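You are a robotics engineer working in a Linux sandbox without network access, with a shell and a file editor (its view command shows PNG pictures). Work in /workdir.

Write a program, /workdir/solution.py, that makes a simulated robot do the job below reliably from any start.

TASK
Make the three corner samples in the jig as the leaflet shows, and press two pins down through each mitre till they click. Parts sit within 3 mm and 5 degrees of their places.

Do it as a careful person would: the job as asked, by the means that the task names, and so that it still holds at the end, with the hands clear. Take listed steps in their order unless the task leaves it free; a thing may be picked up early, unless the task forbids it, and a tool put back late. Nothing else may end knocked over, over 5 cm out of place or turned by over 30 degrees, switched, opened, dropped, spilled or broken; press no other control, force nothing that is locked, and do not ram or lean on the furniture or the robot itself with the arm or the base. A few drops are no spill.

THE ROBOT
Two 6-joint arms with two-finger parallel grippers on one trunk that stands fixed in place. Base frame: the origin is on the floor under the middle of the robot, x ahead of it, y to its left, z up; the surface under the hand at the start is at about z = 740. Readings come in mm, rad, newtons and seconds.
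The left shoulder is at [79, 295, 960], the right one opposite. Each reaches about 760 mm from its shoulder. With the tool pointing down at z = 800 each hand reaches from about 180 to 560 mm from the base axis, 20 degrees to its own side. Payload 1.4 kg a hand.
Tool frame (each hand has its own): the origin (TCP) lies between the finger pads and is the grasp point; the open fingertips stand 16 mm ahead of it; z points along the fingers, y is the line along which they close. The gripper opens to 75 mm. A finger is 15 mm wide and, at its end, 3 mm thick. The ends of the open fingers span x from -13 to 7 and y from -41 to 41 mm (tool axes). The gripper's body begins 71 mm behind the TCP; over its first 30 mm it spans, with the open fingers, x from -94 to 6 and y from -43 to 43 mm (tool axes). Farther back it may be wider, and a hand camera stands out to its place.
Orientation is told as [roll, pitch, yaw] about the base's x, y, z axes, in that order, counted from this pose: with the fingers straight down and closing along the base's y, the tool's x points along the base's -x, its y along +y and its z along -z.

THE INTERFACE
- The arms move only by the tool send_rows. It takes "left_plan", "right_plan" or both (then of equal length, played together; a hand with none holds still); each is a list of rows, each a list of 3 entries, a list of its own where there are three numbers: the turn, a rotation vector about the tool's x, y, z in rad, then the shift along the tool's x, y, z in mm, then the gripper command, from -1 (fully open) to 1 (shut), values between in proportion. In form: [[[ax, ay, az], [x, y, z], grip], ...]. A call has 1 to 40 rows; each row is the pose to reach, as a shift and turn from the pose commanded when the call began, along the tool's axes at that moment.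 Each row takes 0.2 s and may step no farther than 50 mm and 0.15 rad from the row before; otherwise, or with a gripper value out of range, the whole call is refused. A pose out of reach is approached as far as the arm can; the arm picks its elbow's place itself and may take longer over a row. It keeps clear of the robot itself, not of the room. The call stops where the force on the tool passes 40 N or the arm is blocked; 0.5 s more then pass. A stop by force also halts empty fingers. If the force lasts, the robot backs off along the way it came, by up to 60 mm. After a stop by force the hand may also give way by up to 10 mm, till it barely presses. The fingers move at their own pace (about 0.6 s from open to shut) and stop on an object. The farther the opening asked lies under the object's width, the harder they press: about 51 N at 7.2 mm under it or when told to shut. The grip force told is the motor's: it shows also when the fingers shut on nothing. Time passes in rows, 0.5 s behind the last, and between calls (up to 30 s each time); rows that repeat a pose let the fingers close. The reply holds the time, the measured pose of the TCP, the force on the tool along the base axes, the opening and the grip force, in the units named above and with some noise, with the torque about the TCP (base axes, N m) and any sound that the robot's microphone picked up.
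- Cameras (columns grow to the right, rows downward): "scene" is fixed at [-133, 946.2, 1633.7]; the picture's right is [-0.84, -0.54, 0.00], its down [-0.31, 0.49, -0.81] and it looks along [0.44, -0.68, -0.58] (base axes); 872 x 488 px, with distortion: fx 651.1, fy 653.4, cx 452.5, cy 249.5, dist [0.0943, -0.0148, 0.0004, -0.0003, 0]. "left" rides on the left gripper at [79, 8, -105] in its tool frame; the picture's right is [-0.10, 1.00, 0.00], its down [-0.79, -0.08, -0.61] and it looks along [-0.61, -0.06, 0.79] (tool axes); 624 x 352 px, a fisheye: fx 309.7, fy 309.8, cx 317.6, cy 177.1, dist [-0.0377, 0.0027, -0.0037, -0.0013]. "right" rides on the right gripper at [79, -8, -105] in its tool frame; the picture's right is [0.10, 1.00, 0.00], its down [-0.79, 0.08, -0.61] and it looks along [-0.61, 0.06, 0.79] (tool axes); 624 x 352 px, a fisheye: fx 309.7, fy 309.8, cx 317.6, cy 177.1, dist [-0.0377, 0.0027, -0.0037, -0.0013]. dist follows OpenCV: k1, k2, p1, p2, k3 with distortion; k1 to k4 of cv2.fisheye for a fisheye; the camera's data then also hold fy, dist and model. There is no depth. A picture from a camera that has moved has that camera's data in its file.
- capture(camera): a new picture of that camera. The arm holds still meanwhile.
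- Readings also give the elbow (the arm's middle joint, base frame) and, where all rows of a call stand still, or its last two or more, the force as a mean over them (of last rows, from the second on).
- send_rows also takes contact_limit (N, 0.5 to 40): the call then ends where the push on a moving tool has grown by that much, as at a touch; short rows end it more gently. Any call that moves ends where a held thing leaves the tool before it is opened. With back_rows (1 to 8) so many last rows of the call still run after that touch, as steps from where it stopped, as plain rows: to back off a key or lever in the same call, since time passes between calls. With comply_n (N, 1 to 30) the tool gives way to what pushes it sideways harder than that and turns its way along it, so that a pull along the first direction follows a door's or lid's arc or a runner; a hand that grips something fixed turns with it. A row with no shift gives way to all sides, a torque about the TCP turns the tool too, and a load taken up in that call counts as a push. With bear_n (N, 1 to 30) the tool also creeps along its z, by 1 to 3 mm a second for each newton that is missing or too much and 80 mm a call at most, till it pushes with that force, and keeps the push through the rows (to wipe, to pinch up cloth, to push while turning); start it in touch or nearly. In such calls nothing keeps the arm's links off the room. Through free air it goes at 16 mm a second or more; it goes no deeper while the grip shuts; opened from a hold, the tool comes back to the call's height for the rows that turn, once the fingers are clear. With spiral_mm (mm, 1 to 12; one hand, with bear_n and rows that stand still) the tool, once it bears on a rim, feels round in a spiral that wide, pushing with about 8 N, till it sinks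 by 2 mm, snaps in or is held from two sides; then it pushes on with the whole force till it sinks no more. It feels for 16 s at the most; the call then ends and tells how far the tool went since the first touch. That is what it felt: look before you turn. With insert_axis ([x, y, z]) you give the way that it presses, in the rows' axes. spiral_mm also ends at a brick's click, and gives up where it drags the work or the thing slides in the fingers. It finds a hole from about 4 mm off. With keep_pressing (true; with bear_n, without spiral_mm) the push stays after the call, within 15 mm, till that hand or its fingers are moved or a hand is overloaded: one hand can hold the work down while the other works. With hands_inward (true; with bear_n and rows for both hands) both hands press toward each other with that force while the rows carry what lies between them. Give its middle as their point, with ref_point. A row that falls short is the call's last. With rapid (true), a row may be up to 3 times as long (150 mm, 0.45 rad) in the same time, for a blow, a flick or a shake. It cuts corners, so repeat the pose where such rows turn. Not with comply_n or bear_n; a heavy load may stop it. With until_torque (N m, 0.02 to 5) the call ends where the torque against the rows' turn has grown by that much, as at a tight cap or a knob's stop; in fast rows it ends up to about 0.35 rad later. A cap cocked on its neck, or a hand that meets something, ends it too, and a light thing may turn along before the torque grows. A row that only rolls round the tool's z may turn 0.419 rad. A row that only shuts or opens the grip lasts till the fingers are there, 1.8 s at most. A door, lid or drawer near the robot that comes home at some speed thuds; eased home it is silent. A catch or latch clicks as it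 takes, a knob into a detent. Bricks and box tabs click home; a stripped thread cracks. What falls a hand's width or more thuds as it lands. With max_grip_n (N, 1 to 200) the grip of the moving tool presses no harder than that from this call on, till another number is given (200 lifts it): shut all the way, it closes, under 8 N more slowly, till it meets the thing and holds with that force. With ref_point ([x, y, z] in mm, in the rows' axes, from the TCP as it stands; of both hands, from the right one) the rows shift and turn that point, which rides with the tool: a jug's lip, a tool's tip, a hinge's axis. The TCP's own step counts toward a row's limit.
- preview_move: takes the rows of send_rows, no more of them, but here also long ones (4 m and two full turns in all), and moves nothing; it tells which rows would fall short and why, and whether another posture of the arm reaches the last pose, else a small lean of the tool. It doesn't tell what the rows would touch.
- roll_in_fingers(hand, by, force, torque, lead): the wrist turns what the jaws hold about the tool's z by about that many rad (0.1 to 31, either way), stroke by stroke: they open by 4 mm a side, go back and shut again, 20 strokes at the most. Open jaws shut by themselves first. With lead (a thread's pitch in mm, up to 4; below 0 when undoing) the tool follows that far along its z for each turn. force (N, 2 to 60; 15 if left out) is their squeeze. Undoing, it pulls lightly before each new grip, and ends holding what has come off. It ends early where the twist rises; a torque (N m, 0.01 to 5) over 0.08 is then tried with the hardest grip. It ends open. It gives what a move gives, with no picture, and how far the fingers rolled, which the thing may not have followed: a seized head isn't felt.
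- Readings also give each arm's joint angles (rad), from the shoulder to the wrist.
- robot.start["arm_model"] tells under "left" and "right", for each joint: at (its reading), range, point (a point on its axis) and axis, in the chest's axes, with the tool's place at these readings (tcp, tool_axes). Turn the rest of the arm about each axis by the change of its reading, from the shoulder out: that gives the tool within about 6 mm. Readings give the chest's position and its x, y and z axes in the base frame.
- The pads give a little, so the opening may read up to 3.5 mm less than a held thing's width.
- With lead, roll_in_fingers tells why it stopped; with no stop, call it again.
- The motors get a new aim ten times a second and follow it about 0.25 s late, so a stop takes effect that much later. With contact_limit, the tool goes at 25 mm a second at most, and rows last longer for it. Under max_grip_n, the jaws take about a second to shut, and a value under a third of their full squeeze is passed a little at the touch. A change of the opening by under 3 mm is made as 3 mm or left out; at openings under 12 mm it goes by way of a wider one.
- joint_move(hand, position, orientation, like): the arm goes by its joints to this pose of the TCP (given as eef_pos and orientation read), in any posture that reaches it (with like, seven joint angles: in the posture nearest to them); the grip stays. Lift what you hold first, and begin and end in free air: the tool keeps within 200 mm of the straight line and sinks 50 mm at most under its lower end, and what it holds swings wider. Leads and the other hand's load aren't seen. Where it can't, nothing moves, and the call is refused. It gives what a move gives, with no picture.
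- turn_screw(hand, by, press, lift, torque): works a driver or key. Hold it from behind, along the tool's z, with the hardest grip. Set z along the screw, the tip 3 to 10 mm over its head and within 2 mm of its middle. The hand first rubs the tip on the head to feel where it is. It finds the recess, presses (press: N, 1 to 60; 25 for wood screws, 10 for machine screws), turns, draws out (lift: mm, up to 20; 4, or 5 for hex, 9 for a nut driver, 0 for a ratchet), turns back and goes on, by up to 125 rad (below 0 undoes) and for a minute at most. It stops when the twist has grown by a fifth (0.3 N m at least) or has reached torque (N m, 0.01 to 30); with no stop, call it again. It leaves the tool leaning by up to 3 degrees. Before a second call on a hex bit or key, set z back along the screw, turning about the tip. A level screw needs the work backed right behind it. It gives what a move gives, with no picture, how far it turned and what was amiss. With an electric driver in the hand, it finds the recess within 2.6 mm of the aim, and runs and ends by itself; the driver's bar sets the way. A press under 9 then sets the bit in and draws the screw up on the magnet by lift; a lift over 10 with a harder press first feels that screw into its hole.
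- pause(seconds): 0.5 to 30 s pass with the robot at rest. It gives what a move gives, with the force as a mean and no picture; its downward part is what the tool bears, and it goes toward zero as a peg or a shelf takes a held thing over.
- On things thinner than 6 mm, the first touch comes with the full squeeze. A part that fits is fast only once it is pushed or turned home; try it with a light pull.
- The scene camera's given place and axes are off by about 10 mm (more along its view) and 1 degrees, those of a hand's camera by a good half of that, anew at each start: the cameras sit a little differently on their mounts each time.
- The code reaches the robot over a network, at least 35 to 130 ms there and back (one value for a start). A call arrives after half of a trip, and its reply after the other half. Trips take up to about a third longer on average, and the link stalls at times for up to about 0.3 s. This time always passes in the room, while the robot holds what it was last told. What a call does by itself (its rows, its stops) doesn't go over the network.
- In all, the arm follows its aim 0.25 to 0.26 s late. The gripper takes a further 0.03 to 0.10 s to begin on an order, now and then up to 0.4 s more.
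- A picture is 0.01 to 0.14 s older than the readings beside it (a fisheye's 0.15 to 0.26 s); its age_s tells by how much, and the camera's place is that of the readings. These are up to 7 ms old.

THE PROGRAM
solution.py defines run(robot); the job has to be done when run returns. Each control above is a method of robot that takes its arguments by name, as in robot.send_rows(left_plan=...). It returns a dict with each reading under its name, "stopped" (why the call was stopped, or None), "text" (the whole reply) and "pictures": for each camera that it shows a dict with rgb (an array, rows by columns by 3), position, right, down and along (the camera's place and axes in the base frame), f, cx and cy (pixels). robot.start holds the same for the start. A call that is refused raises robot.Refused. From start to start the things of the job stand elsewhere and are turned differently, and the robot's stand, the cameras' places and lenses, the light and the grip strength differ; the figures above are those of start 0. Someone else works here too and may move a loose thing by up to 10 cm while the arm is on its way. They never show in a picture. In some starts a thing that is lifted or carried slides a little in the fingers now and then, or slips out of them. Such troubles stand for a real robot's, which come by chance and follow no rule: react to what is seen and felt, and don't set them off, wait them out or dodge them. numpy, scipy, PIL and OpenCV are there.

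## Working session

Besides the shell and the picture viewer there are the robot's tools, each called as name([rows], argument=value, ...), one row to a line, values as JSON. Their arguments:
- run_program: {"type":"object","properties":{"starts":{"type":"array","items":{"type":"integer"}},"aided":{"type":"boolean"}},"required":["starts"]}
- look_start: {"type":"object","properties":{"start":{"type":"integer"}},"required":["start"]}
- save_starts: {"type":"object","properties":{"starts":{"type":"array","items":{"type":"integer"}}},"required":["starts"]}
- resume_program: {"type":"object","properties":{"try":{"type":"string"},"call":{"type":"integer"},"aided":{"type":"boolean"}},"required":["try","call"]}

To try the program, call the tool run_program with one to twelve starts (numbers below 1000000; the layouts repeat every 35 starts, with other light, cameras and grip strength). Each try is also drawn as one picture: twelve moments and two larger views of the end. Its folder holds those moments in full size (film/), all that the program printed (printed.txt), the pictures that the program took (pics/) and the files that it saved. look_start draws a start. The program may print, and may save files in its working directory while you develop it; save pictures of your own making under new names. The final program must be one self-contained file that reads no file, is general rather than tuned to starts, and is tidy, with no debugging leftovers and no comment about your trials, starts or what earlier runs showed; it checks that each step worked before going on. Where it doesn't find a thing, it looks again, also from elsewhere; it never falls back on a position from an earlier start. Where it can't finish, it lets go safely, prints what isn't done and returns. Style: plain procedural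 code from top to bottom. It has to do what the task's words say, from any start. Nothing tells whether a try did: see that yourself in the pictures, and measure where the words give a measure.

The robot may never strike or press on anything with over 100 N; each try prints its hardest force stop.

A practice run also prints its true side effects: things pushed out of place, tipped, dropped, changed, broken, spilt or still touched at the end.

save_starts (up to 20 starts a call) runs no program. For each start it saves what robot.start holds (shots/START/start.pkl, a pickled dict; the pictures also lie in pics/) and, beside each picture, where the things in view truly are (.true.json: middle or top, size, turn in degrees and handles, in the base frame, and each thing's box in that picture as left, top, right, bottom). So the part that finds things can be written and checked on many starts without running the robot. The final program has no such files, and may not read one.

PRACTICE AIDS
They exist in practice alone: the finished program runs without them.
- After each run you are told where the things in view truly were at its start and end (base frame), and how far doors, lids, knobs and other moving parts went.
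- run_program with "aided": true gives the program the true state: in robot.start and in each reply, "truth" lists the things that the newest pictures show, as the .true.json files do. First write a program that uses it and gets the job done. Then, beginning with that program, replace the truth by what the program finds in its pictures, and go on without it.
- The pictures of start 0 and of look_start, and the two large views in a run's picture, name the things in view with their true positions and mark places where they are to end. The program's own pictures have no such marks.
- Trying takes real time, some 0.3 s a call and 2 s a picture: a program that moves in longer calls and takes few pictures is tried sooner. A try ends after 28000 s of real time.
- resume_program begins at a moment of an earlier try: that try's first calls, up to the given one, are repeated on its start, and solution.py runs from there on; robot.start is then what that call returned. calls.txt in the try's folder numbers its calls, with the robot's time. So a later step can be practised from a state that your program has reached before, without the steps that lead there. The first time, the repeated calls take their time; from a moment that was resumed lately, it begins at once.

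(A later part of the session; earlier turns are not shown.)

```bash
cd /workdir; cat src/e_plan.py
```

```text
# ---------------------------------------------------------------- keeping clear of things

def missing_legs():
    return [leg for leg in S['legs'] if leg['pose'] is None and all(S[hand]['holds'] is not leg for hand in HANDS)]


def solids_of(items):
    corners = np.vstack([apply(T, body['corners']) for body, T in items])
    return {'planes': np.vstack([body['planes'][:, np.arange(8) % body['planes'].shape[1]] @ inv(T) for body, T in items]),
            'low': corners.min(1), 'high': corners.max(1), 'frame': np.vstack([apply(T, body['frame']) for body, T in items])}


def obstacles(without=None):
    """All that stands in the room, in one set of solids."""
    items = [(S['board body'], EYE), (S['jig body'], S['jig']), (S['room body'], EYE), (S['shelf body'], inv(S['board']))]
    items += [(leg['body'], leg['pose']) for leg in S['legs'] if leg['pose'] is not None and leg is not without]
    items += [(S['pin body'], shift(top)) for top in S['pins'] if top is not None]
    return solids_of(items + [(S['unseen body'], EYE)] * S['seeking'])


def clearance(world, items, far=10.0):
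    """The least distance between the items and the world's solids, up to far."""
    least = far
    for body, T in items:
        points = apply(T, body['frame'])
        low, high = points.min(0) - far, points.max(0) + far
        near = ((world['high'] > low) & (world['low'] < high)).all(1)
        if near.any():
            others = world['frame'][world['frame'][:, 2] > low[2]]
            others = others[((others > low) & (others < high)).all(1)]
            least = min(least, depths(world['planes'][near], points).min(),
                        depths(body['planes'], apply(inv(T), others)).min(initial=far))
    return least


def hand_solids(T, gap):
    return hand_items(T, gap)[:2] + [(S['housing body'], T)]


def arm_clearance(world, hand, q):
    joints = apply(inv(S['board']), chain(hand, q)[1])
    return depths(world['planes'], np.vstack([np.linspace(joints[2], joints[3], 5), joints[4]])).min() - 50


def raised(hand, q, height):
    """Joint angles with the tool so much higher, and as much nearer as that takes."""
    T = forward(hand, q)
    inward = unit([60 - T[0, 3], 300 * SIDE[hand] - T[1, 3], 0])
    for pull in range(0, 200, 15):
        higher = inverse(hand, shift(height * UP + pull * inward) @ T)
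        if joint_margins(higher).min() > 0.02:
            return higher
    return q - [0, height / 450, 0, 0, 0, 0]


def route(hand, goal):
    """Joint angles from here to the goal, low but clear of all that is known."""
    arm, world = S[hand], obstacles()

    def room(q):
        T = tool_at(hand, q)
        held = [(arm['holds']['body'], T @ arm['grasp'])] if arm['holds'] else []
        return min(clearance(world, hand_solids(T, arm['gap']) + held, 30), arm_clearance(world, hand, q))

    ends = [(forward(hand, q)[:3, 3], room(q)) for q in (arm['q'], goal)]
    best = -np.inf, None
    for rise, fall in sorted(grid(*[[0, 40, 90, 160]] * 2).tolist(), key=sum):
        corners = [arm['q'], raised(hand, arm['q'], rise), raised(hand, goal, fall), goal]
        path = [q for a, b in zip(corners, corners[1:]) for q in between(hand, a, b, 22, 0.12)]
        spare = np.inf
        for q in path:
            place = forward(hand, q)[:3, 3]
            spare = min(spare, room(q) - min([28] + [0.7 * free - 1 + 0.12 * norm(place - end) for end, free in ends]))
            if spare < min(best[0], 0):
                break
        if spare > best[0]:
            best = spare, path
        if spare >= 0:
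            break
    return best[1]


# ---------------------------------------------------------------- choosing grasps

PAD = np.array([0.5, 0.0, 11.0])  # the point of the pads that is set on a leg
BACK_OFF = shift((0, 0, -45))
MOVE_COST = 3.0


def leg_grasps(kind):
    """Tool poses in a leg's frame, with the width that is gripped and a cost."""
    thick, wide, long = np.eye(3)[LEG_AXES[kind]]
    spots = [(thick, wide, w * wide + a * long, 17.8, 0.15 * (w > 5) + (a / 70) ** 2)
             for w in (10, 2) for a in range(-40, 31, 10) if a < 26 + w]
    spots += [(wide, thick, t * thick + a * long, 29.8, 0.3 + (a / 70) ** 2) for t in (-2, 2) for a in (-35, -20, -5, 10)]
    corners = S['leg body'][kind, 'red']['corners'].reshape(-1, 3)
    grasps = []
    for closing, other, spot, width, cost in spots:
        for angle in np.radians(np.arange(0, 360, 10)):
            z = np.cos(angle) * long + np.sin(angle) * other
            if ((corners - spot) @ z).min() > -56:
                for y in (closing, -closing):
                    R = np.column_stack([np.cross(y, z), y, z])
                    grasps.append((pose(R, spot - R @ PAD), width, cost))
    return dict(zip(('pose', 'width', 'cost'), map(np.array, zip(*grasps))))


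def posture_cost(q):
    """Grows as the arm stretches out, the wrist rolls aside or a joint nears its stop."""
    tight = np.maximum(0.35 - joint_margins(q), 0) / 0.25
    return (tight ** 2).sum(-1) + np.maximum(1.15 - q[..., 2], 0) ** 2 * 1.5 + 0.4 * (q[..., 4] - np.pi / 2) ** 2


def tools_at(place, grasps):
    """The tool's poses for grasps of a leg at a place; a skew turns each about its pads."""
    T = place['pose'] @ grasps
    pads = T[..., :3, :3] @ PAD + T[..., :3, 3]
    T[..., :3, :3] = place.get('skew', np.eye(3)) @ T[..., :3, :3]
    T[..., :3, 3] = pads - T[..., :3, :3] @ PAD
    return T


def rough_costs(place, grasps):
    """For each hand and grasp at a place: a cost by lean and posture, endless where it clearly cannot be had."""
    T = tools_at(place, grasps['pose'])
    costs = np.full((2, len(T)), np.inf, np.float32)
    lowest = (T[:, 2, :3] @ S['housing body']['corners'][:, :8].reshape(-1, 3).T).min(1) + T[:, 2, 3]
    tips = T[:, 2, 3] + 16 * T[:, 2, 2] - 6 * np.abs(T[:, 2, 0]) - np.abs(T[:, 2, 1]) * (grasps['width'] / 2 + 5)
    usable = np.nonzero((T[:, 2, 2] < 0.05) & (np.abs(T[:, 2, 1]) < 0.8) & (np.minimum(lowest, tips) > place['floor']))[0]
    lean = np.arccos(np.clip(-T[usable, 2, 2], -1, 1))
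    for k, hand in enumerate(HANDS):
        q = inverse(hand, S[hand]['stand'] @ T[usable])
        cost = place['cost'] + grasps['cost'][usable] + 0.7 * lean ** 2 + posture_cost(q) + 0.25
        costs[k, usable] = np.where(joint_margins(q).min(1) > -0.05, cost, np.inf)
    return costs.ravel()


def true_cost(world, place, hand, T, width, least=1.0):
    """What posture and nearness to things add at this tool pose; endless if the tool cannot come, grip and go."""
    way = [joints_for(hand, shift(step) @ T) for step in place['way']] + [joints_for(hand, T @ BACK_OFF)]
    q = joints_for(hand, T)
    if q is None or any(other is None for other in way) or arm_clearance(world, hand, q) < 0:
        return np.inf
    opening = width + place['spread']
    poses = [(T @ shift((0, 0, -back)), opening) for back in (0, 15, 30, 45)] + [(T, width)]
    free = 10.0
    for tool, gap in poses + [(shift(step) @ T, width) for step in place['way']]:
        free = min(free, clearance(world, hand_solids(tool, gap)))
        if free < least:
            return np.inf
    return max(map(posture_cost, way + [q])) - posture_cost(inverse(hand, S[hand]['stand'] @ T)) + (max(7 - free, 0) / 5) ** 2


def seat_places(leg):
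    """Ways to leave a leg in its seat. An upright slides down the rest of its pocket by itself. Where the arm is too
    short to hold a lying leg level, that is set askew on the near edge of its channel and tipped in."""
    if leg['kind'] == 'upright':
        return [{'pose': shift(lift * UP) @ seat(leg), 'cost': 0.05 * (lift - 20), 'spread': 9, 'floor': POCKET_RIM,
                 'way': [(0, 3, 52 - lift), (-40, 8, 58 - lift)], 'seat': True} for lift in (20, 26, 31)]
    places = []
    for tilt, extra in grid(np.radians([0, 3, 5.5, 8, 11, 14, 17, 20, 24, 28]), [0, 2]):
        x = -min(17 * tilt, 1.7) * (tilt > 0.06)
        lift = extra if x == 0 else 4.7 - 1.07 * x + extra / 2
        places.append({'pose': seat(leg) @ pose(rot_y(-tilt), (x, 0, lift)), 'cost': 12 * tilt + 0.2 * extra, 'spread': 9, 'tilt': tilt,
                       'floor': CHANNEL_RIM, 'way': [(0, 1.5, 21 - lift), (-30, 1.5, 27 - lift)], 'seat': True})
    return places


def start_place(leg):
    lift = 50 if leg['kind'] == 'upright' and norm((leg['pose'] - seat(leg))[:2, 3]) < 10 else 25
    return {'pose': leg['pose'], 'cost': 0.0, 'spread': 14, 'floor': -9, 'way': [(0, 0, lift)]}


def odd_start(leg, world, itself, hand, seed, width, change):
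    """A start with the seed grasp changed by: two shifts and a turn between the pads, two skews and a spread.

    Its room tells by how many mm the hand can come, grip and go, counting nearness to a joint's stop as a lack of it.
    """
    grasp = seed @ shift((change[0], 0, change[1])) @ turned_about(PAD, (0, change[2], 0))
    skew = (leg['pose'] @ grasp)[:3, :3] @ (change[3], 0, change[4])
    place = dict(start_place(leg), skew=rot_vec(skew), spread=change[5], hand=hand, grasp=grasp, width=width)
    T, (t, w, a) = tools_at(place, grasp), apply(grasp, PAD)[LEG_AXES[leg['kind']]]
    inside = min(a + 44, 30 + w - a, 12 - w, w + 2) if width < 20 else min(a + 44, 14 - a, 4 - abs(t))
    way = np.array([joints_toward(hand, tool) for tool in (T, T @ BACK_OFF, shift(place['way'][0]) @ T)])
    room = min(3, 40 * joint_margins(way).min() - 1.6, arm_clearance(world, hand, way[0]) + 10, 3 + 2 * inside, 3 + 40 * (0.6 - norm(skew)))
    for back in (0, 12, 26, 45):
        solids = hand_solids(T @ shift((0, 0, -back)), width + place['spread'])
        room = min(room, clearance(world, solids, 3), clearance(itself, solids, 5) - 2)
    room = min(room, clearance(world, hand_solids(shift(place['way'][0]) @ T, width), 3))
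    return dict(place, room=room, cost=2 + 10 * skew @ skew + 2 * (3 - room) + posture_cost(way[0]))


def odd_starts(leg, world):
    """Starts for a leg that no ordinary grasp reaches. Jaws that come askew straighten it as they shut."""
    grasps, itself, random = S['grasps'][leg['kind']], solids_of([(leg['body'], leg['pose'])]), np.random.default_rng(0)
    seeds = []
    for skew in np.vstack([(0, 0), random.uniform(-0.5, 0.5, (60, 2))]):
        turns = Rotation.from_rotvec((leg['pose'] @ grasps['pose'])[:, :3, :3] @ (skew[0], 0, skew[1])).as_matrix()
        costs = rough_costs(dict(start_place(leg), skew=turns, floor=-14), grasps)
        for column in np.nonzero(np.isfinite(costs))[0]:
            seeds.append((costs[column] + 8 * skew @ skew + random.exponential(4), *divmod(column, len(turns)), skew))
    brood = []
    for _, k, g, skew in sorted(seeds, key=lambda seed: seed[0])[:400]:
        seed, change = (HANDS[k], grasps['pose'][g], grasps['width'][g]), np.r_[0, 0, 0, skew, 10 + 25 * norm(skew)]
        brood.append((odd_start(leg, world, itself, *seed, change), seed, change))
    starts = []
    for start, seed, change in sorted(brood, key=lambda member: member[0]['cost'])[:6]:
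        for spread in np.geomspace(1, 0.2, 120):
            changed = change + spread * random.normal(size=6) * [3, 3, 0.08, 0.08, 0.08, 4] * (random.random(6) < 0.5)
            other = odd_start(leg, world, itself, *seed, changed)
            if other['cost'] < start['cost']:
                start, change = other, changed
        starts.append(start)
    note('  odd', len(seeds), [(s['hand'][0], s['width'], round(s['room'], 1), round(norm(vec_of(s['skew'])), 2), round(s['spread'])) for s in starts])
    return [start for start in starts if start['room'] > -0.5]


def resting_places(leg, world, R):
    """Free places on the board where the leg can be set down to be gripped anew: on its square end, or as it lies."""
    standing = np.eye(3) if leg['kind'] == 'upright' else rot_x(np.pi / 2)
    up = max([way * np.eye(3)[k] for k in LEG_AXES[leg['kind']][:2] for way in (1, -1)], key=lambda side: R[2] @ side)
    level = rot_vec(unit(np.cross(R @ up, UP)) * np.arccos(np.clip(R[2] @ up, -1, 1))) @ R
    places = []
    for R in [standing] + [level] * int(R[2] @ up > 0.5):
        height = -(leg['body']['frame'] @ R[2]).min()
        for x, y in np.vstack([grid([-120], np.arange(-240, 241, 60)), grid([-30, 50], [-245, 240])]):
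            for yaw in np.radians(np.arange(0, 360, 30)):
                T = pose(rot_z(yaw) @ R, (x, y, height))
                if clearance(world, [(leg['body'], shift((0, 0, 8)) @ T)], 8) > 7:
                    places.append({'pose': T, 'cost': 0.0, 'spread': 14, 'floor': 0, 'way': [(0, 0, 25)]})
    return places


def cheapest_moves(costs, starts, goals):
    """The cheapest chain of (place, grasp, next place) from the first rows of costs to the next ones, by way of the rest."""
    ahead = np.full(len(costs), np.inf, np.float32)
    ahead[starts:starts + goals] = 0
    layers = []
    for _ in range(1 if len(costs) == starts + goals else 4):
        carry = costs + ahead[:, None]
        total = costs + carry.min(0) + MOVE_COST
        layers.append((carry, total))
        ahead = total.min(1)
        first = ahead[:starts].copy()
        ahead[:starts], ahead[starts:starts + goals] = np.inf, 0
        if first.min() < MOVE_COST * (len(layers) + 1) + 2:
            break
    place, moves = first.argmin(), []
    for carry, total in layers[::-1]:
        if not starts <= place < starts + goals:
            grasp = total[place].argmin()
            moves.append((place, grasp, carry[:, grasp].argmin()))
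            place = moves[-1][2]
    return first.min(), moves


def plan_from(leg, world, starts, rests):
    """The first of the cheapest moves from one of the starts to the seat, by way of the rests. None if none get there."""
    seats, odd = seat_places(leg), [start for start in starts if 'grasp' in start]
    grasps = S['grasps'][leg['kind']]
    grasps = {'pose': np.array([start['grasp'] for start in odd] + list(grasps['pose'])),
              'width': np.r_[[start['width'] for start in odd], grasps['width']], 'cost': np.r_[[0] * len(odd), grasps['cost']]}
    places, count = starts + seats + rests, len(grasps['cost'])
    costs = np.array([rough_costs(place, grasps) for place in places])
    for k, start in enumerate(odd):
        costs[k] = np.where(np.arange(2 * count) == HANDS.index(start['hand']) * count + k, start['cost'], np.inf)
    columns = np.nonzero(np.isfinite(costs).sum(0) > 1)[0]
    costs, checked = costs[:, columns], set()
    while len(columns):
        total, moves = cheapest_moves(costs, len(starts), len(seats))
        unchecked = {(place, column) for a, column, b in moves for place in (a, b) if place >= len(odd)} - checked
        if total == np.inf:
            break
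        if not unchecked:
            k, g = divmod(columns[moves[0][1]], count)
            return {'hand': HANDS[k], 'grasp': grasps['pose'][g], 'width': grasps['width'][g], 'from': places[moves[0][0]],
                    'to': places[moves[0][2]], 'cost': total, 'moves': len(moves)}
        for place, column in unchecked:
            k, g = divmod(columns[column], count)
            T = tools_at(places[place], grasps['pose'][g])
            costs[place, column] += true_cost(world, places[place], HANDS[k], T, grasps['width'][g]) - 0.25
        checked |= unchecked
    return None


def plan_move(leg):
    """The next move that brings the leg toward its seat: hand, grasp, width, from where and to where. None if none does."""
    world = obstacles(leg)
    move = plan_from(leg, world, [start_place(leg)], [])
    if move and move['cost'] < 2 * MOVE_COST + 2.5:
        return move
    rests = resting_places(leg, world, leg['pose'][:3, :3])
    move = plan_from(leg, world, [start_place(leg)], rests)
    if move is None:
        starts = odd_starts(leg, world)
        move = plan_from(leg, world, starts, rests) if starts else None
    return move


def destination(hand, wanted):
    """The wanted place if the leg, as it now sits in the fingers, can be put there; else the best other one, if any."""
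    arm, leg, world = S[hand], S[hand]['holds'], obstacles()
    grasp = {'pose': inv(arm['grasp'])[None], 'width': np.array([arm['width']]), 'cost': np.zeros(1)}

    def cost(place):
        return true_cost(world, place, hand, place['pose'] @ grasp['pose'][0], arm['width'], -1.5)

    if wanted and cost(wanted) < np.inf:
        return wanted
    note('  other destination')
    places = seat_places(leg) * bool(wanted and 'seat' in wanted)
    places += [dict(place, cost=20.0) for place in resting_places(leg, world, (tool_now(hand) @ arm['grasp'])[:3, :3])]
    rough = [rough_costs(place, grasp)[HANDS.index(hand)] for place in places]
    return next((places[k] for k in np.argsort(rough) if rough[k] < np.inf and cost(places[k]) < np.inf), None)


# ---------------------------------------------------------------- getting about

def travel(hand, q):
    """Goes to joint angles on a way that is clear of things. After a stop, the arm first regains its bearings."""
    arm = S[hand]
    if arm['stopped']:
        follow(hand, between(hand, arm['q'], raised(hand, arm['q'], 60), 20))
        rest(hand)
    went = follow(hand, route(hand, q))
    rest(hand)
    return went


def move_to(hand, T):
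    q = joints_for(hand, T)
    return q is not None and travel(hand, q)


def slide_to(hand, T, step=10.0):
    path = line(hand, T, step)
    return path is not None and follow(hand, path)


def rise(hand):
    """Takes the hand up over the highest leg, while one is sought and might stand anywhere."""
    low = 150 - tool_now(hand)[2, 3]
    if low > 15 and S['seeking']:
        follow(hand, between(hand, S[hand]['q'], raised(hand, S[hand]['q'], low), 20))


def parked(hand):
    return inverse(hand, tool_pose((250, 430 * SIDE[hand], 1020), 0.5 * SIDE[hand]))


def park(hand):
    if np.abs(parked(hand) - S[hand]['q']).max() > 0.1:
        rise(hand)
        travel(hand, parked(hand))
```

```bash
cd /workdir; cat src/f_find.py
```

```text
# ---------------------------------------------------------------- choosing views

TABLE_SPOTS = grid(np.arange(-200, 241, 40), np.arange(-460, 501, 40), [10])
JIG_BOX = np.array([[JIG_X - 18, -185, 0], [JIG_X + 18, 185, CHANNEL_RIM]])


def viewpoints(hand):
    """Postures high over the table from which the hand may look: joint angles, and the camera's poses."""
    turns = [tool_pose((0, 0, 0), *turn) for turn in grid(np.arange(-1.5, 1.6, 0.5), [-0.7, -0.35, 0, 0.35])]
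    places = grid(np.arange(-330, 101, 60), np.arange(-40, 501, 90) * SIDE[hand], [170, 240, 310])
    tools = (np.array([shift(place) for place in places])[:, None] @ turns).reshape(-1, 4, 4)
    q, cameras = inverse(hand, S['board'] @ tools), tools @ S[hand]['mount']
    ahead = np.minimum((S['board'] @ tools)[:, 0, 3], (S['board'] @ cameras)[:, 0, 3])
    keep = (joint_margins(q).min(1) > 0.2) & (posture_cost(q) < 0.8) & (ahead > 190)
    return q[keep], cameras[keep]


def sight(hand, cameras, spots, near):
    """How well each camera pose shows each spot, from 0 to 1, and the ways from the spots to the cameras."""
    arm = S[hand]
    ways = cameras[:, None, :3, 3] - spots + 1e-6
    uv = project(arm['lens'], -ways @ cameras[:, :3, :3])
    walls = (JIG_BOX[:, None, None] - spots) / ways
    hidden = np.maximum(walls.min(0).max(2), 0) < walls.max(0).min(2)
    return sample(arm['open view'], uv / 4) * ~hidden * np.minimum(near / norm(ways), 1) ** 2, unit(ways)


def open_view(hand):
    """A small map of the picture: 1 where the open hand leaves the view free, fading to 0 at the borders."""
    arm = S[hand]
    uv = grid(np.arange(0, 352, 4.0), np.arange(0, 624, 4.0))[:, ::-1]
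    own = cast(seen_from(arm['mount'], hand_items(EYE, 75)), pixel_rays(arm['lens'], uv))[1] >= 0
    free = (in_frame(arm['lens'], uv) & ~own).reshape(88, 156).astype(np.uint8)
    free[-1] = 0
    return np.minimum(cv2.distanceTransform(free, cv2.DIST_L2, 3) / 7, 1)


def look_for(spots, near, pictures, hands=HANDS):
    """Takes the picture that adds most to what the pictures so far show of the spots."""
    choices = []
    for hand in hands:
        q, cameras = viewpoints(hand)
        gain, ways = sight(hand, cameras, spots, near)
        gain /= np.sqrt(gain.mean(0) + 0.02)
        for picture in pictures:
            had, way = sight(picture['hand'], picture['pose'][None], spots, near)
            gain *= (1 - 0.55 * had) * (1 - np.minimum(2.5 * had, 0.9) * np.exp(-(norm(ways - way) / 0.4) ** 2))
        marks = sight(hand, cameras, grid([-100, 0], np.arange(-300, 301, 100), [10]), 330)[0].sum(1)
        gain = gain.sum(1) * np.minimum(0.3 + marks / 4, 1) / (1 + 0.05 * norm(q - S[hand]['q']))
        choices.append((gain.max(), hand, q[gain.argmax()]))
    _, hand, q = max(choices)
    park(OTHER[hand])
    rise(hand)
    S[hand]['opening'] = 75.0
    travel(hand, q)
    pictures.append(look(hand))


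# ---------------------------------------------------------------- finding the legs

# A shade is a pixel's lightness, redness and blueness, as logarithms counted from the board's blue: middle and spread.
SHADES = {'blue': ((-0.1, 0, 0), (0.35, 0.04, 0.035)), 'green': ((-0.25, -0.03, -0.27), (0.35, 0.05, 0.045)),
          'wood': ((-0.3, 0.41, -0.49), (0.7, 0.07, 0.08)), 'paper': ((0.4, 0.2, -0.24), (0.2, 0.07, 0.08)),
          'dark': ((-1.3, 0.17, -0.14), (0.4, 0.12, 0.08)), 'grey': ((-0.4, 0.15, -0.15), (0.4, 0.06, 0.06)),
          'red': ((-1.0, 0.6, -0.08), (0.5, 0.2, 0.1))}
VOXEL = 5.0
VOLUME_LOW, VOLUME_SHAPE = np.array([-220.0, -480.0, -12.0]), (99, 209, 24)
LEG_SPOTS = np.array([(v, w, a) for v in (-6.5, 0, 6.5) for w in (-10, -3, 5, 12.5) for a in np.arange(-47, 50, 8.5)
                      if a < w + 33 and (w > -9 or v == 0)])  # inside an upright leg
LIKE_UPRIGHT = {'upright': EYE, 'lying': pose(rot_z(np.pi) @ rot_x(np.pi / 2))}  # gives either kind the same outline
RESTS = [(np.eye(3), 50), (rot_x(np.pi / 2), 15), (rot_x(-np.pi / 2), 15), (rot_y(np.pi / 2), 9), (rot_y(-np.pi / 2), 9)]


def likeness(shades, name):
    middle, spread = SHADES[name]
    return (1 + (((shades - middle) / spread) ** 2).sum(-1) / 6) ** -4


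def weigh_pixels(picture):
    """Adds half-size maps to a located picture: its shades, the known scene's distance, and votes for or against a leg."""
    uv = grid(np.arange(0, 352, 2.0), np.arange(0, 624, 2.0))[:, ::-1]
    distance, _, material, _ = cast(seen_from(picture['pose'], world_items()) + picture['own'], pixel_rays(picture, uv))
    distance = np.where(in_frame(picture, uv), np.minimum(distance, 2000), 0).reshape(176, 312).astype(np.float32)
    blue, green, wood, hand, unknown = [material.reshape(176, 312) == MATERIAL[name] for name in ('blue', 'green', 'wood', 'hand', 'unknown')]
    logs = np.log(picture['soft'][::2, ::2] + 8)
    if blue.sum() > 500:
        S[picture['hand']]['blue'] = np.median(logs[blue], 0)
    shades = ((logs - S[picture['hand']]['blue']) @ [[1 / 3, 1, 0], [1 / 3, -1, -1], [1 / 3, 0, 1]]).astype(np.float32)
    table = likeness(shades, 'blue') + likeness(shades, 'green') + likeness(shades, 'paper') * ~(blue | wood)
    leg = np.max([likeness(shades, name) for name in ('dark', 'grey', 'red')], 0)
    around = gaussian_filter(1.0 * (distance > 0) * ~hand * (table + 0.03 > leg), 12) / (gaussian_filter(1.0 * (distance > 0) * ~hand, 12) + 1e-3)
    stray = np.select([blue | wood, green | unknown], [0.0, np.clip(1.4 - 2 * around, 0.1, 1)], 1.0)
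    scene = table + cv2.dilate(wood * 1.0, np.ones((3, 3))) * likeness(shades, 'wood')
    scene += cv2.dilate(stray, np.ones((3, 3))) * leg
    picture.update(shades=shades, votes=((leg - scene) / (leg + scene + 0.02)).astype(np.float32),
                   depth=cv2.erode(distance, np.ones((3, 3))))


def leg_volume(pictures):
    """For each voxel over the table: up to 1 where all views show a leg, below 0 where any shows the bare scene."""
    centres = VOLUME_LOW + VOXEL * grid(*map(np.arange, VOLUME_SHAPE))
    votes, voters = np.zeros(len(centres)), np.full(len(centres), 0.8)
    for picture in pictures:
        P = apply(inv(picture['pose']), centres)
        uv = project(picture, P)
        vote, depth = sample(np.dstack([picture['votes'], picture['depth']]), uv / 2).T
        vote *= in_frame(picture, uv) * (norm(P) < depth + 8) * np.minimum(350 / norm(P), 1) ** 2
        votes, voters = votes + np.where(vote < 0, 2 * vote, vote), voters + np.abs(vote)
    volume = np.maximum(votes / voters, -0.4)
    for body in (S['board body'], S['jig body']):
        for low, high in zip(body['low'], body['high']):
            volume[((centres > low + 1) & (centres < high - 1)).all(1)] = -0.6
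    return volume.reshape(VOLUME_SHAPE), centres


def on_board(p):
    return (np.abs(p[..., :2]) < (164.5, 429.6)).all(-1)


def best_fill(volume, R, p, height=None):
    """Breeds poses of the leg's shape till it fills the voted voxels best. With a height, it rests on the board or the table."""
    random = np.random.default_rng(0)
    for spread in np.geomspace(1, 0.1, 10):
        if height:
            p = np.c_[p[:, :2], height - 9.0 * ~on_board(p)]
        spots = (LEG_SPOTS @ R.transpose(0, 2, 1) + p[:, None] - VOLUME_LOW) / VOXEL
        full = map_coordinates(volume, np.moveaxis(spots, -1, 0), order=1, cval=-0.4).mean(1)
        best, parents = pose(R[full.argmax()], p[full.argmax()]), np.resize(np.argsort(-full)[:15], 240)
        steps = random.normal(size=(240, 6)) * [5, 5, 8, 0.12, 0.12, 0.5] * spread * (np.arange(240) >= 15)[:, None]
        steps = steps.reshape(-1, 2, 3) @ R[parents].transpose(0, 2, 1)
        R, p = Rotation.from_rotvec(steps[:, 1] * (UP if height else 1)).as_matrix() @ R[parents], p[parents] + steps[:, 0]
    return {'pose': best, 'full': full.max() - 0.08 * (not height), 'rests': bool(height)}


def leg_shapes(volume, seed):
    """The ways in which a leg's shape may fill the voted voxels round a seed: resting on any side, or leaning."""
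    yaws, alongs = grid(np.arange(0, np.pi, 0.1), np.arange(-36, 37, 12)).T
    turns, shapes = Rotation.from_rotvec(np.outer(yaws, UP)).as_matrix(), []
    for R, height in RESTS:
        shapes.append(best_fill(volume, turns @ R, seed + alongs[:, None] * (turns @ R)[..., 2], height))
        T = shapes[-1]['pose']
        shapes.append(best_fill(volume, (rot_z(np.pi) @ T[:3, :3])[None], T[None, :3, 3], height))
    R = Rotation.random(2240, random_state=0).as_matrix()
    free = best_fill(volume, R, seed + np.tile(alongs, 10)[:, None] * R[..., 2])
    if max(shape['full'] for shape in shapes) < free['full'] + 0.1 * ~on_board(seed):
        shapes += [dict(free, pose=free['pose'] @ np.diag(flip)) for flip in grid(*[(1, -1)] * 3, [1]) if flip.prod() > 0]
    shapes.sort(key=lambda shape: -shape['full'])
    shapes = [shape for shape in shapes[:10] if shape['full'] > shapes[0]['full'] - 0.2]
    standing = [shape for shape in shapes if shape['rests'] and shape['pose'][2, 2] > 0.5][:1]
    return shapes + [dict(shape, pose=shape['pose'] @ pose(rot_z(k * np.pi / 4))) for shape in standing for k in (1, 2, 3, 5, 6, 7)]


def covered(body, T, picture):
    """The votes, shades and materials of the pixels where a body at T would show, their areas and how they face up."""
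    T = inv(picture['pose']) @ T
    outline = project(picture, apply(T, body['frame'])) / 2
    low, high = np.clip([outline.min(0), outline.max(0) + 1], 0, (312, 176)).astype(int)
    u, v = grid(*map(np.arange, low, high)).T
    distance, _, material, normal = cast([(body, T)], pixel_rays(picture, 2 * np.c_[u, v]))
    shown = distance < picture['depth'][v, u] + 8
    return {'votes': picture['votes'][v, u][shown], 'shades': picture['shades'][v, u][shown], 'material': material[shown],
            'area': (np.minimum(distance[shown], 330) * 2 / picture['f']) ** 2, 'facing': normal[shown] @ picture['pose'][2, :3]}


def colour_misfits(parts):
    """How far the covered pixels are from each colour of leg."""
    sides = np.vstack([np.c_[part['shades'], part['facing']][(part['material'] != MATERIAL['cut']) & (part['votes'] > -0.3)]
                       for part in parts] + [[-0.9, 0.2, 0, 0]])
    light, red = np.median(sides[:, 0] - 0.55 * np.maximum(sides[:, 3], 0)), np.percentile(sides[:, 1], (50, 65, 80)).mean()
    return {'red': np.hypot(max(light + 1.1, 0) / 0.3, max(0.32 - red, 0) / 0.06),
            'grey': np.hypot(max(-0.7 - light, 0) / 0.25, max(red - 0.19, 0) / 0.06),
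            'black': np.hypot(max(light + 1.2, 0) / 0.25, max(red - 0.2, 0) / 0.06)}


def at_rest(T):
    """The pose with its small tilt taken out and set on the board or the table, if it is near to that."""
    k = np.abs(T[2, :3]).argmax()
    flat = pose(rot_vec(np.cross(T[:3, k] * np.sign(T[2, k]), UP)) @ T[:3, :3], T[:3, 3])
    flat[2, 3] = min((50, 15, 9), key=lambda height: abs(height - 9 * ~on_board(T[:3, 3]) - T[2, 3])) - 9 * ~on_board(T[:3, 3])
    return flat if abs(T[2, k]) > 0.997 and abs(flat[2, 3] - T[2, 3]) < 2.5 else T


def judge_leg(kind, colour, outline, rests, pictures, reaches):
    """Fits a leg with about this outline to the pictures' edges, and rates the fit."""
    leg = {'body': S['leg body'][kind, colour]}
    spread = (5, 5, 0.3, 0.01, 0.01, 0.2) if rests and on_board(outline[:3, 3]) else (5, 5, 4, 0.12, 0.12, 0.2)
    fit = fit_leg(leg, outline @ LIKE_UPRIGHT[kind], pictures, spread, reaches)
    parts = [covered(leg['body'], fit['pose'], picture) for picture in pictures]
    cover = np.mean([part['votes'] @ part['area'] for part in parts]) / 2000
    return dict(fit, kind=kind, rests=rests, outline=fit['pose'] @ inv(LIKE_UPRIGHT[kind]), parts=parts, cover=cover,
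                worth=fit['score'] + 0.5 * cover + 0.1 * (fit['pose'][2, 2] > 0.9))


def unlike(fit, other):
    return norm(offset(fit['outline'], other['outline']) / np.repeat([6, 0.3], 3)) > 1


def read_leg(shapes, pictures):
    """The best fit of either kind among the shapes, its lead over other outlines, and the misfit of each colour."""
    parts = [covered(S['leg body']['upright', 'grey'], shapes[0]['pose'], picture) for picture in pictures]
    shown = np.array([np.sqrt(len(part['area']) * part['area'].sum()) for part in parts])
    best = [k for k in np.argsort(-shown)[:5] if shown[k] >= 0.25 * shown.max()]
    pictures, misfits = [pictures[k] for k in best], colour_misfits([parts[k] for k in best])
    colour, fits, outlines = min(misfits, key=misfits.get), [], []
    for shape in shapes:
        kinds = [kind for kind in LEG_AXES if (shape['pose'] @ LIKE_UPRIGHT[kind])[2, 2] > 0.9] or LEG_AXES
        lifts = (0, 8) if shape['rests'] and not on_board(shape['pose'][:3, 3]) else (0,)
        fits += [judge_leg(kind, colour, shift(lift * UP) @ shape['pose'], shape['rests'], pictures, (10, 5))
                 for kind in kinds for lift in lifts]
    for fit in sorted(fits, key=lambda fit: -fit['worth']):
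        if all(unlike(fit, other) for other in outlines):
            outlines.append(fit)
    fits = [judge_leg(kind, colour, fit['outline'], fit['rests'], pictures, (5, 3)) for fit in outlines[:3] for kind in LEG_AXES]
    fits.sort(key=lambda fit: -fit['worth'])
    return {'best': fits[0], 'lead': fits[0]['worth'] - max([fit['worth'] for fit in fits if unlike(fit, fits[0])], default=0),
            'misfits': colour_misfits(fits[0]['parts']), 'views': len(pictures), **{fit['kind']: fit for fit in fits[::-1]}}


def leg_readings(pictures, count):
    """So many things in the pictures that might be legs and are not yet known."""
    for picture in pictures:
        weigh_pixels(picture)
    (volume, centres), readings = leg_volume(pictures), []
    for _ in range(count):
        seed = centres[(gaussian_filter(volume, 1.3) - 0.7 * gaussian_filter(volume, 4)).argmax()]
        shapes = leg_shapes(volume, seed)
        if shapes[0]['full'] > 0:
            readings.append(read_leg(shapes, pictures))
        T = readings[-1]['best']['outline'] if shapes[0]['full'] > 0 else shapes[0]['pose']
        volume.ravel()[(np.abs((centres - T[:3, 3]) @ T[:3, :3]) < [15, 20, 56]).all(1) | (norm(centres - seed) < 18)] = -0.4
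    return sorted(readings, key=lambda reading: -reading['best']['worth'])


def name_legs(readings, strictness):
    """Gives the missing legs the poses of those readings that leave no doubt, the clearest first. Gives the other readings."""
    while missing_legs():
        known = np.array([leg['pose'][:3, 3] for leg in S['legs'] if leg['pose'] is not None]).reshape(-1, 3)
        readings = [reading for reading in readings if (norm(known - reading['best']['pose'][:3, 3]) > 17).all()]
        clearest = 0.06 * strictness, None, None
        for reading in readings:
            worths = [reading[leg['kind']]['worth'] - 0.08 * reading['misfits'][leg['colour']] for leg in missing_legs()]
            leg, (second, first) = missing_legs()[np.argmax(worths)], np.sort(worths + [0])[-2:]
            fit = reading[leg['kind']]
            clear = fit['score'] > 0.28 + 0.07 * strictness and fit['cover'] > 0.12 and reading['lead'] >= 0.06 * strictness
            fitting = reading['misfits'][leg['colour']] < 2 - 0.7 * strictness and reading['best']['worth'] - fit['worth'] < 0.2 - 0.15 * strictness
            if clear and fitting and reading['views'] > 1 and first - second > clearest[0]:
                clearest = first - second, leg, fit
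        if clearest[1] is None:
            break
        clearest[1]['pose'] = at_rest(clearest[2]['pose'])
    return readings


def find_legs(pictures):
    """Finds the missing legs in these pictures and in as many more as that takes."""
    for strictness in (1, 1, 0.7, 0.5, 0.2, 0, 0):
        doubtful = name_legs(leg_readings(pictures, len(missing_legs()) + 3), strictness)
        note(' found', strictness, DEV['n'], 'missing', [(leg['kind'], leg['colour']) for leg in missing_legs()])
        if not missing_legs():
            break
        for reading in doubtful[:len(missing_legs())]:
            for _ in range(2 if reading['best']['score'] > 0.2 else 1):
                look_for(apply(reading['best']['outline'], LEG_SPOTS[::20]), 200, pictures)
        if strictness < 1 or len(doubtful) < len(missing_legs()):
            for _ in range(2):
                look_for(TABLE_SPOTS, 350, pictures)
    S['seeking'] = False


def survey():
    """Looks over the whole table with both hands and finds the six legs."""
    pictures = []
    for hand in HANDS:
        jump(hand, parked(hand))
    for hand in HANDS:
        for _ in range(6):
            look_for(TABLE_SPOTS[TABLE_SPOTS[:, 1] * SIDE[hand] > -70], 350, pictures, [hand])
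    find_legs(pictures)


def find_again(leg):
    """Looks for a missing leg, first round the place where it was last seen."""
    pictures, spots, S['seeking'] = [], TABLE_SPOTS, True
    if leg['last seen'] is not None:
        spots = spots[np.argsort(norm((spots - leg['last seen'])[:, :2]))[:45]]
    for _ in range(4):
        look_for(spots, 280, pictures)
    find_legs(pictures)
```

```bash
cd /workdir; cat src/g_legs.py src/i_run.py
```

```text
# ---------------------------------------------------------------- handling the legs

def fit_leg(leg, T, pictures, spread, reaches):
    """Refines a leg's pose T in located pictures; spread is its doubt along and about the board's axes."""
    others = [item for item in world_items() if item[0] is not leg['body']]
    backdrops = [seen_from(picture['pose'], others) + picture['own'] for picture in pictures]
    axes = np.kron(np.eye(2), T[:3, :3])

    def views(X):
        return [(picture, seen_from(picture['pose'], [(leg['body'], X)]) + backdrop, (0,))
                for picture, backdrop in zip(pictures, backdrops)]

    return refine(T, views, axes.T @ firmness(*spread) @ axes, reaches)


def fit_grasp(hand, picture, grasp):
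    """Refines the held leg's pose in the tool's frame."""
    arm = S[hand]
    backdrop = seen_from(picture['pose'], world_items()) + seen_from(arm['mount'], hand_items(EYE, arm['gap']))
    axes = np.kron(np.eye(2), grasp[:3, :3])

    def views(X):
        return [(picture, seen_from(arm['mount'], [(arm['holds']['body'], X)]) + backdrop, (0,))]

    return refine(grasp, views, axes.T @ firmness(2, 0.4, 2, 0.01, 0.04, 0.01) @ axes, (10, 5, 3))


def still_held(hand):
    """Tells whether the leg is still in the fingers, and measures how it sits there: it may have slid."""
    arm = S[hand]
    if arm['gap'] < 10:
        note('  LOST', arm['gap'], extra())
        arm['holds']['last seen'], arm['holds'] = tool_now(hand)[:3, 3], None
        return False
    picture = look(hand)
    fit = fit_grasp(hand, picture, arm['grasp'])
    if fit['score'] < 0.85 * arm['grasp score'] or norm(offset(fit['pose'], arm['grasp']) / np.repeat([2.5, 0.05], 3)) > 1:
        slid = [fit_grasp(hand, picture, shift((x, 0, z)) @ turned_about(PAD, (0, turn, 0)) @ arm['grasp'])
                for x, z, turn in grid([-8, 0, 8], [-4, 5], [-0.2, 0, 0.2])]
        note('  slid?', '%.2f' % fit['score'], '%.2f' % max(other['score'] for other in slid))
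        fit = max([fit] + slid, key=lambda other: other['score'] + 0.06 * (other is fit))
    note('  grasp', DEV['n'], '%.2f %d' % (fit['score'], fit['due']), mm(offset(fit['pose'], arm['grasp'])))
    if fit['score'] > 0.2:
        arm['grasp'], arm['grasp score'] = fit['pose'], fit['score']
    return True


def between_pads(grasp):
    """A leg's pose in the tool's frame, once the pads have squared and centred it."""
    k = np.abs(grasp[1, :3]).argmax()
    grasp = turned_about(PAD, np.cross(grasp[:3, k] * np.sign(grasp[1, k]), (0, 1, 0))) @ grasp
    return shift((0, -grasp[1, 3], 0)) @ grasp


def back_off(hand):
    T = tool_now(hand)
    return slide_to(hand, T @ BACK_OFF) or slide_to(hand, T @ shift((0, 0, -25)))


def pick(leg, move, fresh):
    """Grips a leg and lifts it. If it isn't there, its pose is forgotten; a fresh pose outweighs a poor close view."""
    hand, arm = move['hand'], S[move['hand']]
    arm['opening'], leg['last seen'] = move['width'] + move['from']['spread'], leg['pose'][:3, 3]
    T = tools_at(move['from'], move['grasp'])
    move_to(hand, T @ BACK_OFF)
    for _ in range(2):
        fit = fit_leg(leg, leg['pose'], [look(hand)], (3, 3, 0.3, 0.01, 0.01, 0.08), (12, 6, 3))
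        note('  leg', DEV['n'], '%.2f %d' % (fit['score'], fit['due']), mm(offset(fit['pose'], leg['pose'])))
        if fit['score'] > 0.27:
            leg['pose'] = fit['pose']
        elif fit['score'] < 0.17 and not fresh:
            slide_to(hand, T @ BACK_OFF)
            leg['pose'] = None
            return False
        T = tools_at(dict(move['from'], pose=leg['pose']), move['grasp'])
        slide_to(hand, T @ shift((0, 0, -14)))
    slide_to(hand, T)
    settle(hand, T, PAD, (1.5, 1.2, 0.03), 6)
    grasp, leg['pose'] = inv(tool_now(hand)) @ leg['pose'], None
    set_gap(hand, 0.0)
    note('  gap', arm['gap'], mm(offset(tool_now(hand), T)))
    if abs(arm['gap'] - move['width'] + 1) > 3.5:
        set_gap(hand, move['width'] + move['from']['spread'])
        back_off(hand)
        return False
    arm.update({'holds': leg, 'grasp': between_pads(grasp), 'grasp score': 0.4, 'width': move['width']})
    slide_to(hand, shift(move['from']['way'][0]) @ T)
    return still_held(hand)


def carry_to(hand, T):
    return slide_to(hand, T @ inv(S[hand]['grasp']))


def held_pose(hand):
    return tool_now(hand) @ S[hand]['grasp']


def leading(hand, point, force):
    """How far the joints' aims have to lead for a point of the tool to push with that force."""
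    return board_jacobian(hand, point)[:3].T @ force / STIFFNESS * 1.13e-3


def shake(hand, point, miss, force):
    """Presses a point of the tool down lightly and urges it to all sides with a force, most of all against its miss."""
    arm = S[hand]
    sink = np.linalg.solve(board_jacobian(hand, point), [0, 0, -1, 0, 0, 0]) * [0, 1, 1, 0, 0, 0]
    middle = arm['q'] + leading(hand, point, np.r_[np.clip(-0.35 * miss[:2], -1.2, 1.2), -1.5])
    middle += friction_lead(hand, np.sign(sink) * (np.abs(sink) > 0.0007))
    circle = [middle + leading(hand, point, [-force * np.cos(a), force * np.sin(a), 0]) for a in np.arange(9) * np.pi / 4]
    send(hand, [middle] + circle + [middle])


def hover(hand, T, point, within):
    """Brings the held leg to T, with most care for one point of it."""
    carry_to(hand, T)
    settle(hand, T @ inv(S[hand]['grasp']), apply(S[hand]['grasp'], point), (within, 1.5, 0.015), 8)


def enter_pocket(hand, place, aside):
    """Leads the held upright's foot into its pocket. Tells whether it will slide home when it is let go."""
    home, foot = seat(S[hand]['holds']), (0, 0, -50)
    hover(hand, shift((aside - 0.5, 0.5, 49)) @ home, foot, 0.8)
    carry_to(hand, shift((aside - 0.5, 0, 36)) @ home)
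    for force in (1.5, 1.5, 2.5, 2.5, 0):
        miss = apply(held_pose(hand), foot) - apply(home, foot)
        note('  foot', miss, S[hand]['force'], legtruth(hand))
        if miss[2] < 39.3:
            carry_to(hand, place['pose'])
            return True
        if force:
            shake(hand, apply(S[hand]['grasp'], foot), miss - (aside, 0, 0), force)
    return miss[2] < 43.2 and norm(miss[:2]) < 4


def enter_channel(hand, place, aside):
    """Lowers the held lying leg into its channel, or onto the near edge of it. Tells whether it got there."""
    foot, goal = (0, 0, -9), shift((aside / 2, 0, 0)) @ place['pose']
    lift = goal[2, 3] - seat(S[hand]['holds'])[2, 3]
    hover(hand, shift((0, 1, max(14 - lift, 4.5))) @ goal, foot, 0.6)
    note('  above', mm(offset(held_pose(hand), goal)))
    carry_to(hand, shift((0, 0.5, -1.5)) @ goal)
    for force in (1.5, 1.5, 0):
        miss = apply(held_pose(hand), foot) - apply(goal, foot)
        note('  down', 'tilt %.0f lift %.1f' % (np.degrees(place['tilt']), lift), miss, S[hand]['force'], legtruth(hand))
        if miss[2] < 2 and miss[0] < 2:
            return True
        if force:
            shake(hand, apply(S[hand]['grasp'], foot), miss, force)
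    return miss[2] + lift < 11 and abs(miss[0]) < 4


def tip_in(hand):
    """Barely frees a lying leg that leans in its channel, and strokes its top upright with the nearer finger's tip."""
    arm = S[hand]
    set_gap(hand, arm['width'] + 3.7)
    note('  free', arm['gap'], legtruth(hand))
    T, elbow = tool_now(hand), min(arm['q'][2], 0.9)
    tip = np.array([0.3 - 6.2 * np.sign(T[2, 0]), -np.sign(T[0, 1]) * arm['gap'] / 2, 16])
    for x, z in ((-10, 110), (-3.5, 118)):
        goal = apply(S['jig'], (JIG_X + x, apply(T, tip)[1], z))
        tools = [pose(rot_y(-more) @ T[:3, :3], goal) @ shift(-tip) for more in np.arange(0, 0.2, 0.015)]
        tool = next((tool for tool in tools if joints_toward(hand, tool)[2] > elbow), tools[-1])
        follow(hand, between(hand, arm['q'], joints_toward(hand, tool), 2.5))
        note('  tip', apply(T, tip) - (JIG_X, 0, 0), apply(tool_now(hand), tip) - (JIG_X, 0, 0), legtruth(hand))


def seat_guesses(leg):
    """Poses in which a leg may be left in its seat or stuck above it."""
    if leg['kind'] == 'upright':
        return [shift(lift * UP) @ seat(leg) for lift in range(0, 43, 7)]
    return [seat(leg) @ pose(rot_y(-tilt), (x, 0, lift))
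            for tilt, x, lift in ((0, 0, 0), (0.2, -1.5, 5.5), (0.42, -2, 5.3), (0.65, -1.5, 4), (-0.25, 0.4, 1.7), (0, 0, 6))]


def check_seat(leg, pictures):
    """Looks, from more sides while that is unclear, whether the leg is all the way down in its seat, or stuck above it."""
    guesses, leg['pose'] = seat_guesses(leg), seat(leg)
    for _ in range(3):
        look_for(apply(leg['pose'], LEG_SPOTS[::20] @ LIKE_UPRIGHT[leg['kind']][:3, :3]) * (1, 1, 0) + SAMPLE_TOP * UP, 170, pictures)
        fits = [fit_leg(leg, guess, pictures, (0.3, 0.5, 0.6, 0.008, 0.015, 0.008), (5, 3)) for guess in guesses]
        home = [norm(offset(fit['pose'], guesses[0]) / [2.5, 2.5, 2.2, 0.05, 0.09, 0.05]) < 1 for fit in fits]
        yes, no = [max([fit['score'] for fit, there in zip(fits, home) if there == side], default=0) for side in (True, False)]
        note('  sits', DEV['n'], np.array([fit['score'] for fit in fits]), np.array(home) * 1, mm(offset(fits[0]['pose'], guesses[0])), legtruth(None, leg))
        if max(yes, no) > 0.3 and abs(yes - no) > 0.07:
            break
    leg['seated'] = yes > max(no - 0.03, 0.22)
    leg['pose'] = guesses[0] if leg['seated'] else max(fits, key=lambda fit: fit['score'])['pose'] if no > 0.27 else None


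def put(hand, wanted):
    """Sets the held leg down at a place or, where that cannot be done, at a resting place."""
    arm, leg, place = S[hand], S[hand]['holds'], wanted
    for attempt, aside in enumerate((0, 0, -2.5, 2.5, 0, 0)):
        place = destination(hand, place if attempt < 4 else None)
        if place is None:
            break
        for k, step in enumerate(place['way'][::-1]):
            (slide_to if k else move_to)(hand, shift(step) @ place['pose'] @ inv(arm['grasp']))
            if not still_held(hand):
                return
        if destination(hand, place) is not place:
            continue
        if 'seat' in place:
            reached = (enter_pocket if leg['kind'] == 'upright' else enter_channel)(hand, place, aside)
        else:
            hover(hand, shift(12 * UP) @ place['pose'], (0, 0, -45 * (leg['kind'] == 'upright')), 3)
            carry_to(hand, shift(-1.5 * UP) @ place['pose'])
            reached = held_pose(hand)[2, 3] < place['pose'][2, 3] + 5
        if reached:
            break
        ease(hand)
        carry_to(hand, shift(12 * UP) @ held_pose(hand))
    ease(hand)
    leg['pose'] = held_pose(hand)
    leg['last seen'], arm['holds'] = leg['pose'][:3, 3], None
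    if place and 'tilt' in place and leg['pose'][2, 3] > seat(leg)[2, 3] + 3.5:
        note('  lean', legtruth(hand, leg))
        tip_in(hand)
    set_gap(hand, arm['width'] + (place['spread'] if place else 14))
    note('  open', legtruth(hand, leg))
    back_off(hand)
    if place and 'seat' in place:
        check_seat(leg, [look(hand)])
    else:
        fit = fit_leg(leg, leg['pose'], [look(hand)], (3, 3, 3, 0.05, 0.05, 0.05), (12, 6, 3))
        note('  rests', DEV['n'], '%.2f %d' % (fit['score'], fit['due']), mm(offset(fit['pose'], leg['pose'])))
        leg['pose'] = at_rest(fit['pose']) if fit['score'] > 0.24 and 'seat' not in wanted else None


def seat_leg(leg):
    """Brings a leg to its seat, by as many moves as that takes."""
    for _ in range(8):
        fresh = leg['pose'] is None
        if fresh:
            find_again(leg)
        move = None if leg['pose'] is None or leg['seated'] else plan_move(leg)
        note(leg['kind'], leg['colour'], 't %.0f' % S['reply']['clock'], move and describe(leg, move))
        if move is None:
            return
        park(OTHER[move['hand']])
        if pick(leg, move, fresh):
            put(move['hand'], move['to'])
        if leg['seated']:
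            return


# ---------------------------------------------------------------- the job

def station_legs(colour):
    return [leg for leg in S['legs'] if leg['colour'] == colour]


def do_job():
    """The leaflet's steps: the uprights, the lying legs, the outer pins and the inner pins."""
    survey()
    for kind in LEG_AXES:
        for colour in 2 * LEG_COLOURS:
            upright, lying = station_legs(colour)
            leg = upright if kind == 'upright' else lying
            if not leg['seated'] and (leg is upright or upright['seated']):
                seat_leg(leg)
    from_left = sorted(S['holes'], key=lambda name: -S['holes'][name][1])
    for name in S['holes']:
        if all(leg['seated'] for leg in station_legs(name[0])) and set_pin(from_left.index(name), name):
            S['pinned'].append(name)


def run(robot):
    begin(robot)
    do_job()
    for hand in HANDS:
        park(hand)
    undone = [f"the {leg['colour']} {leg['kind']} leg is not in the jig" for leg in S['legs'] if not leg['seated']]
    undone += [f"the {colour} sample's {('outer', 'inner')[k]} pin is not home" for colour, k in S['holes']
               if (colour, k) not in S['pinned']]
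    print('Not done: ' + '; '.join(undone) + '.' if undone else 'All three samples are made and pinned.')
```

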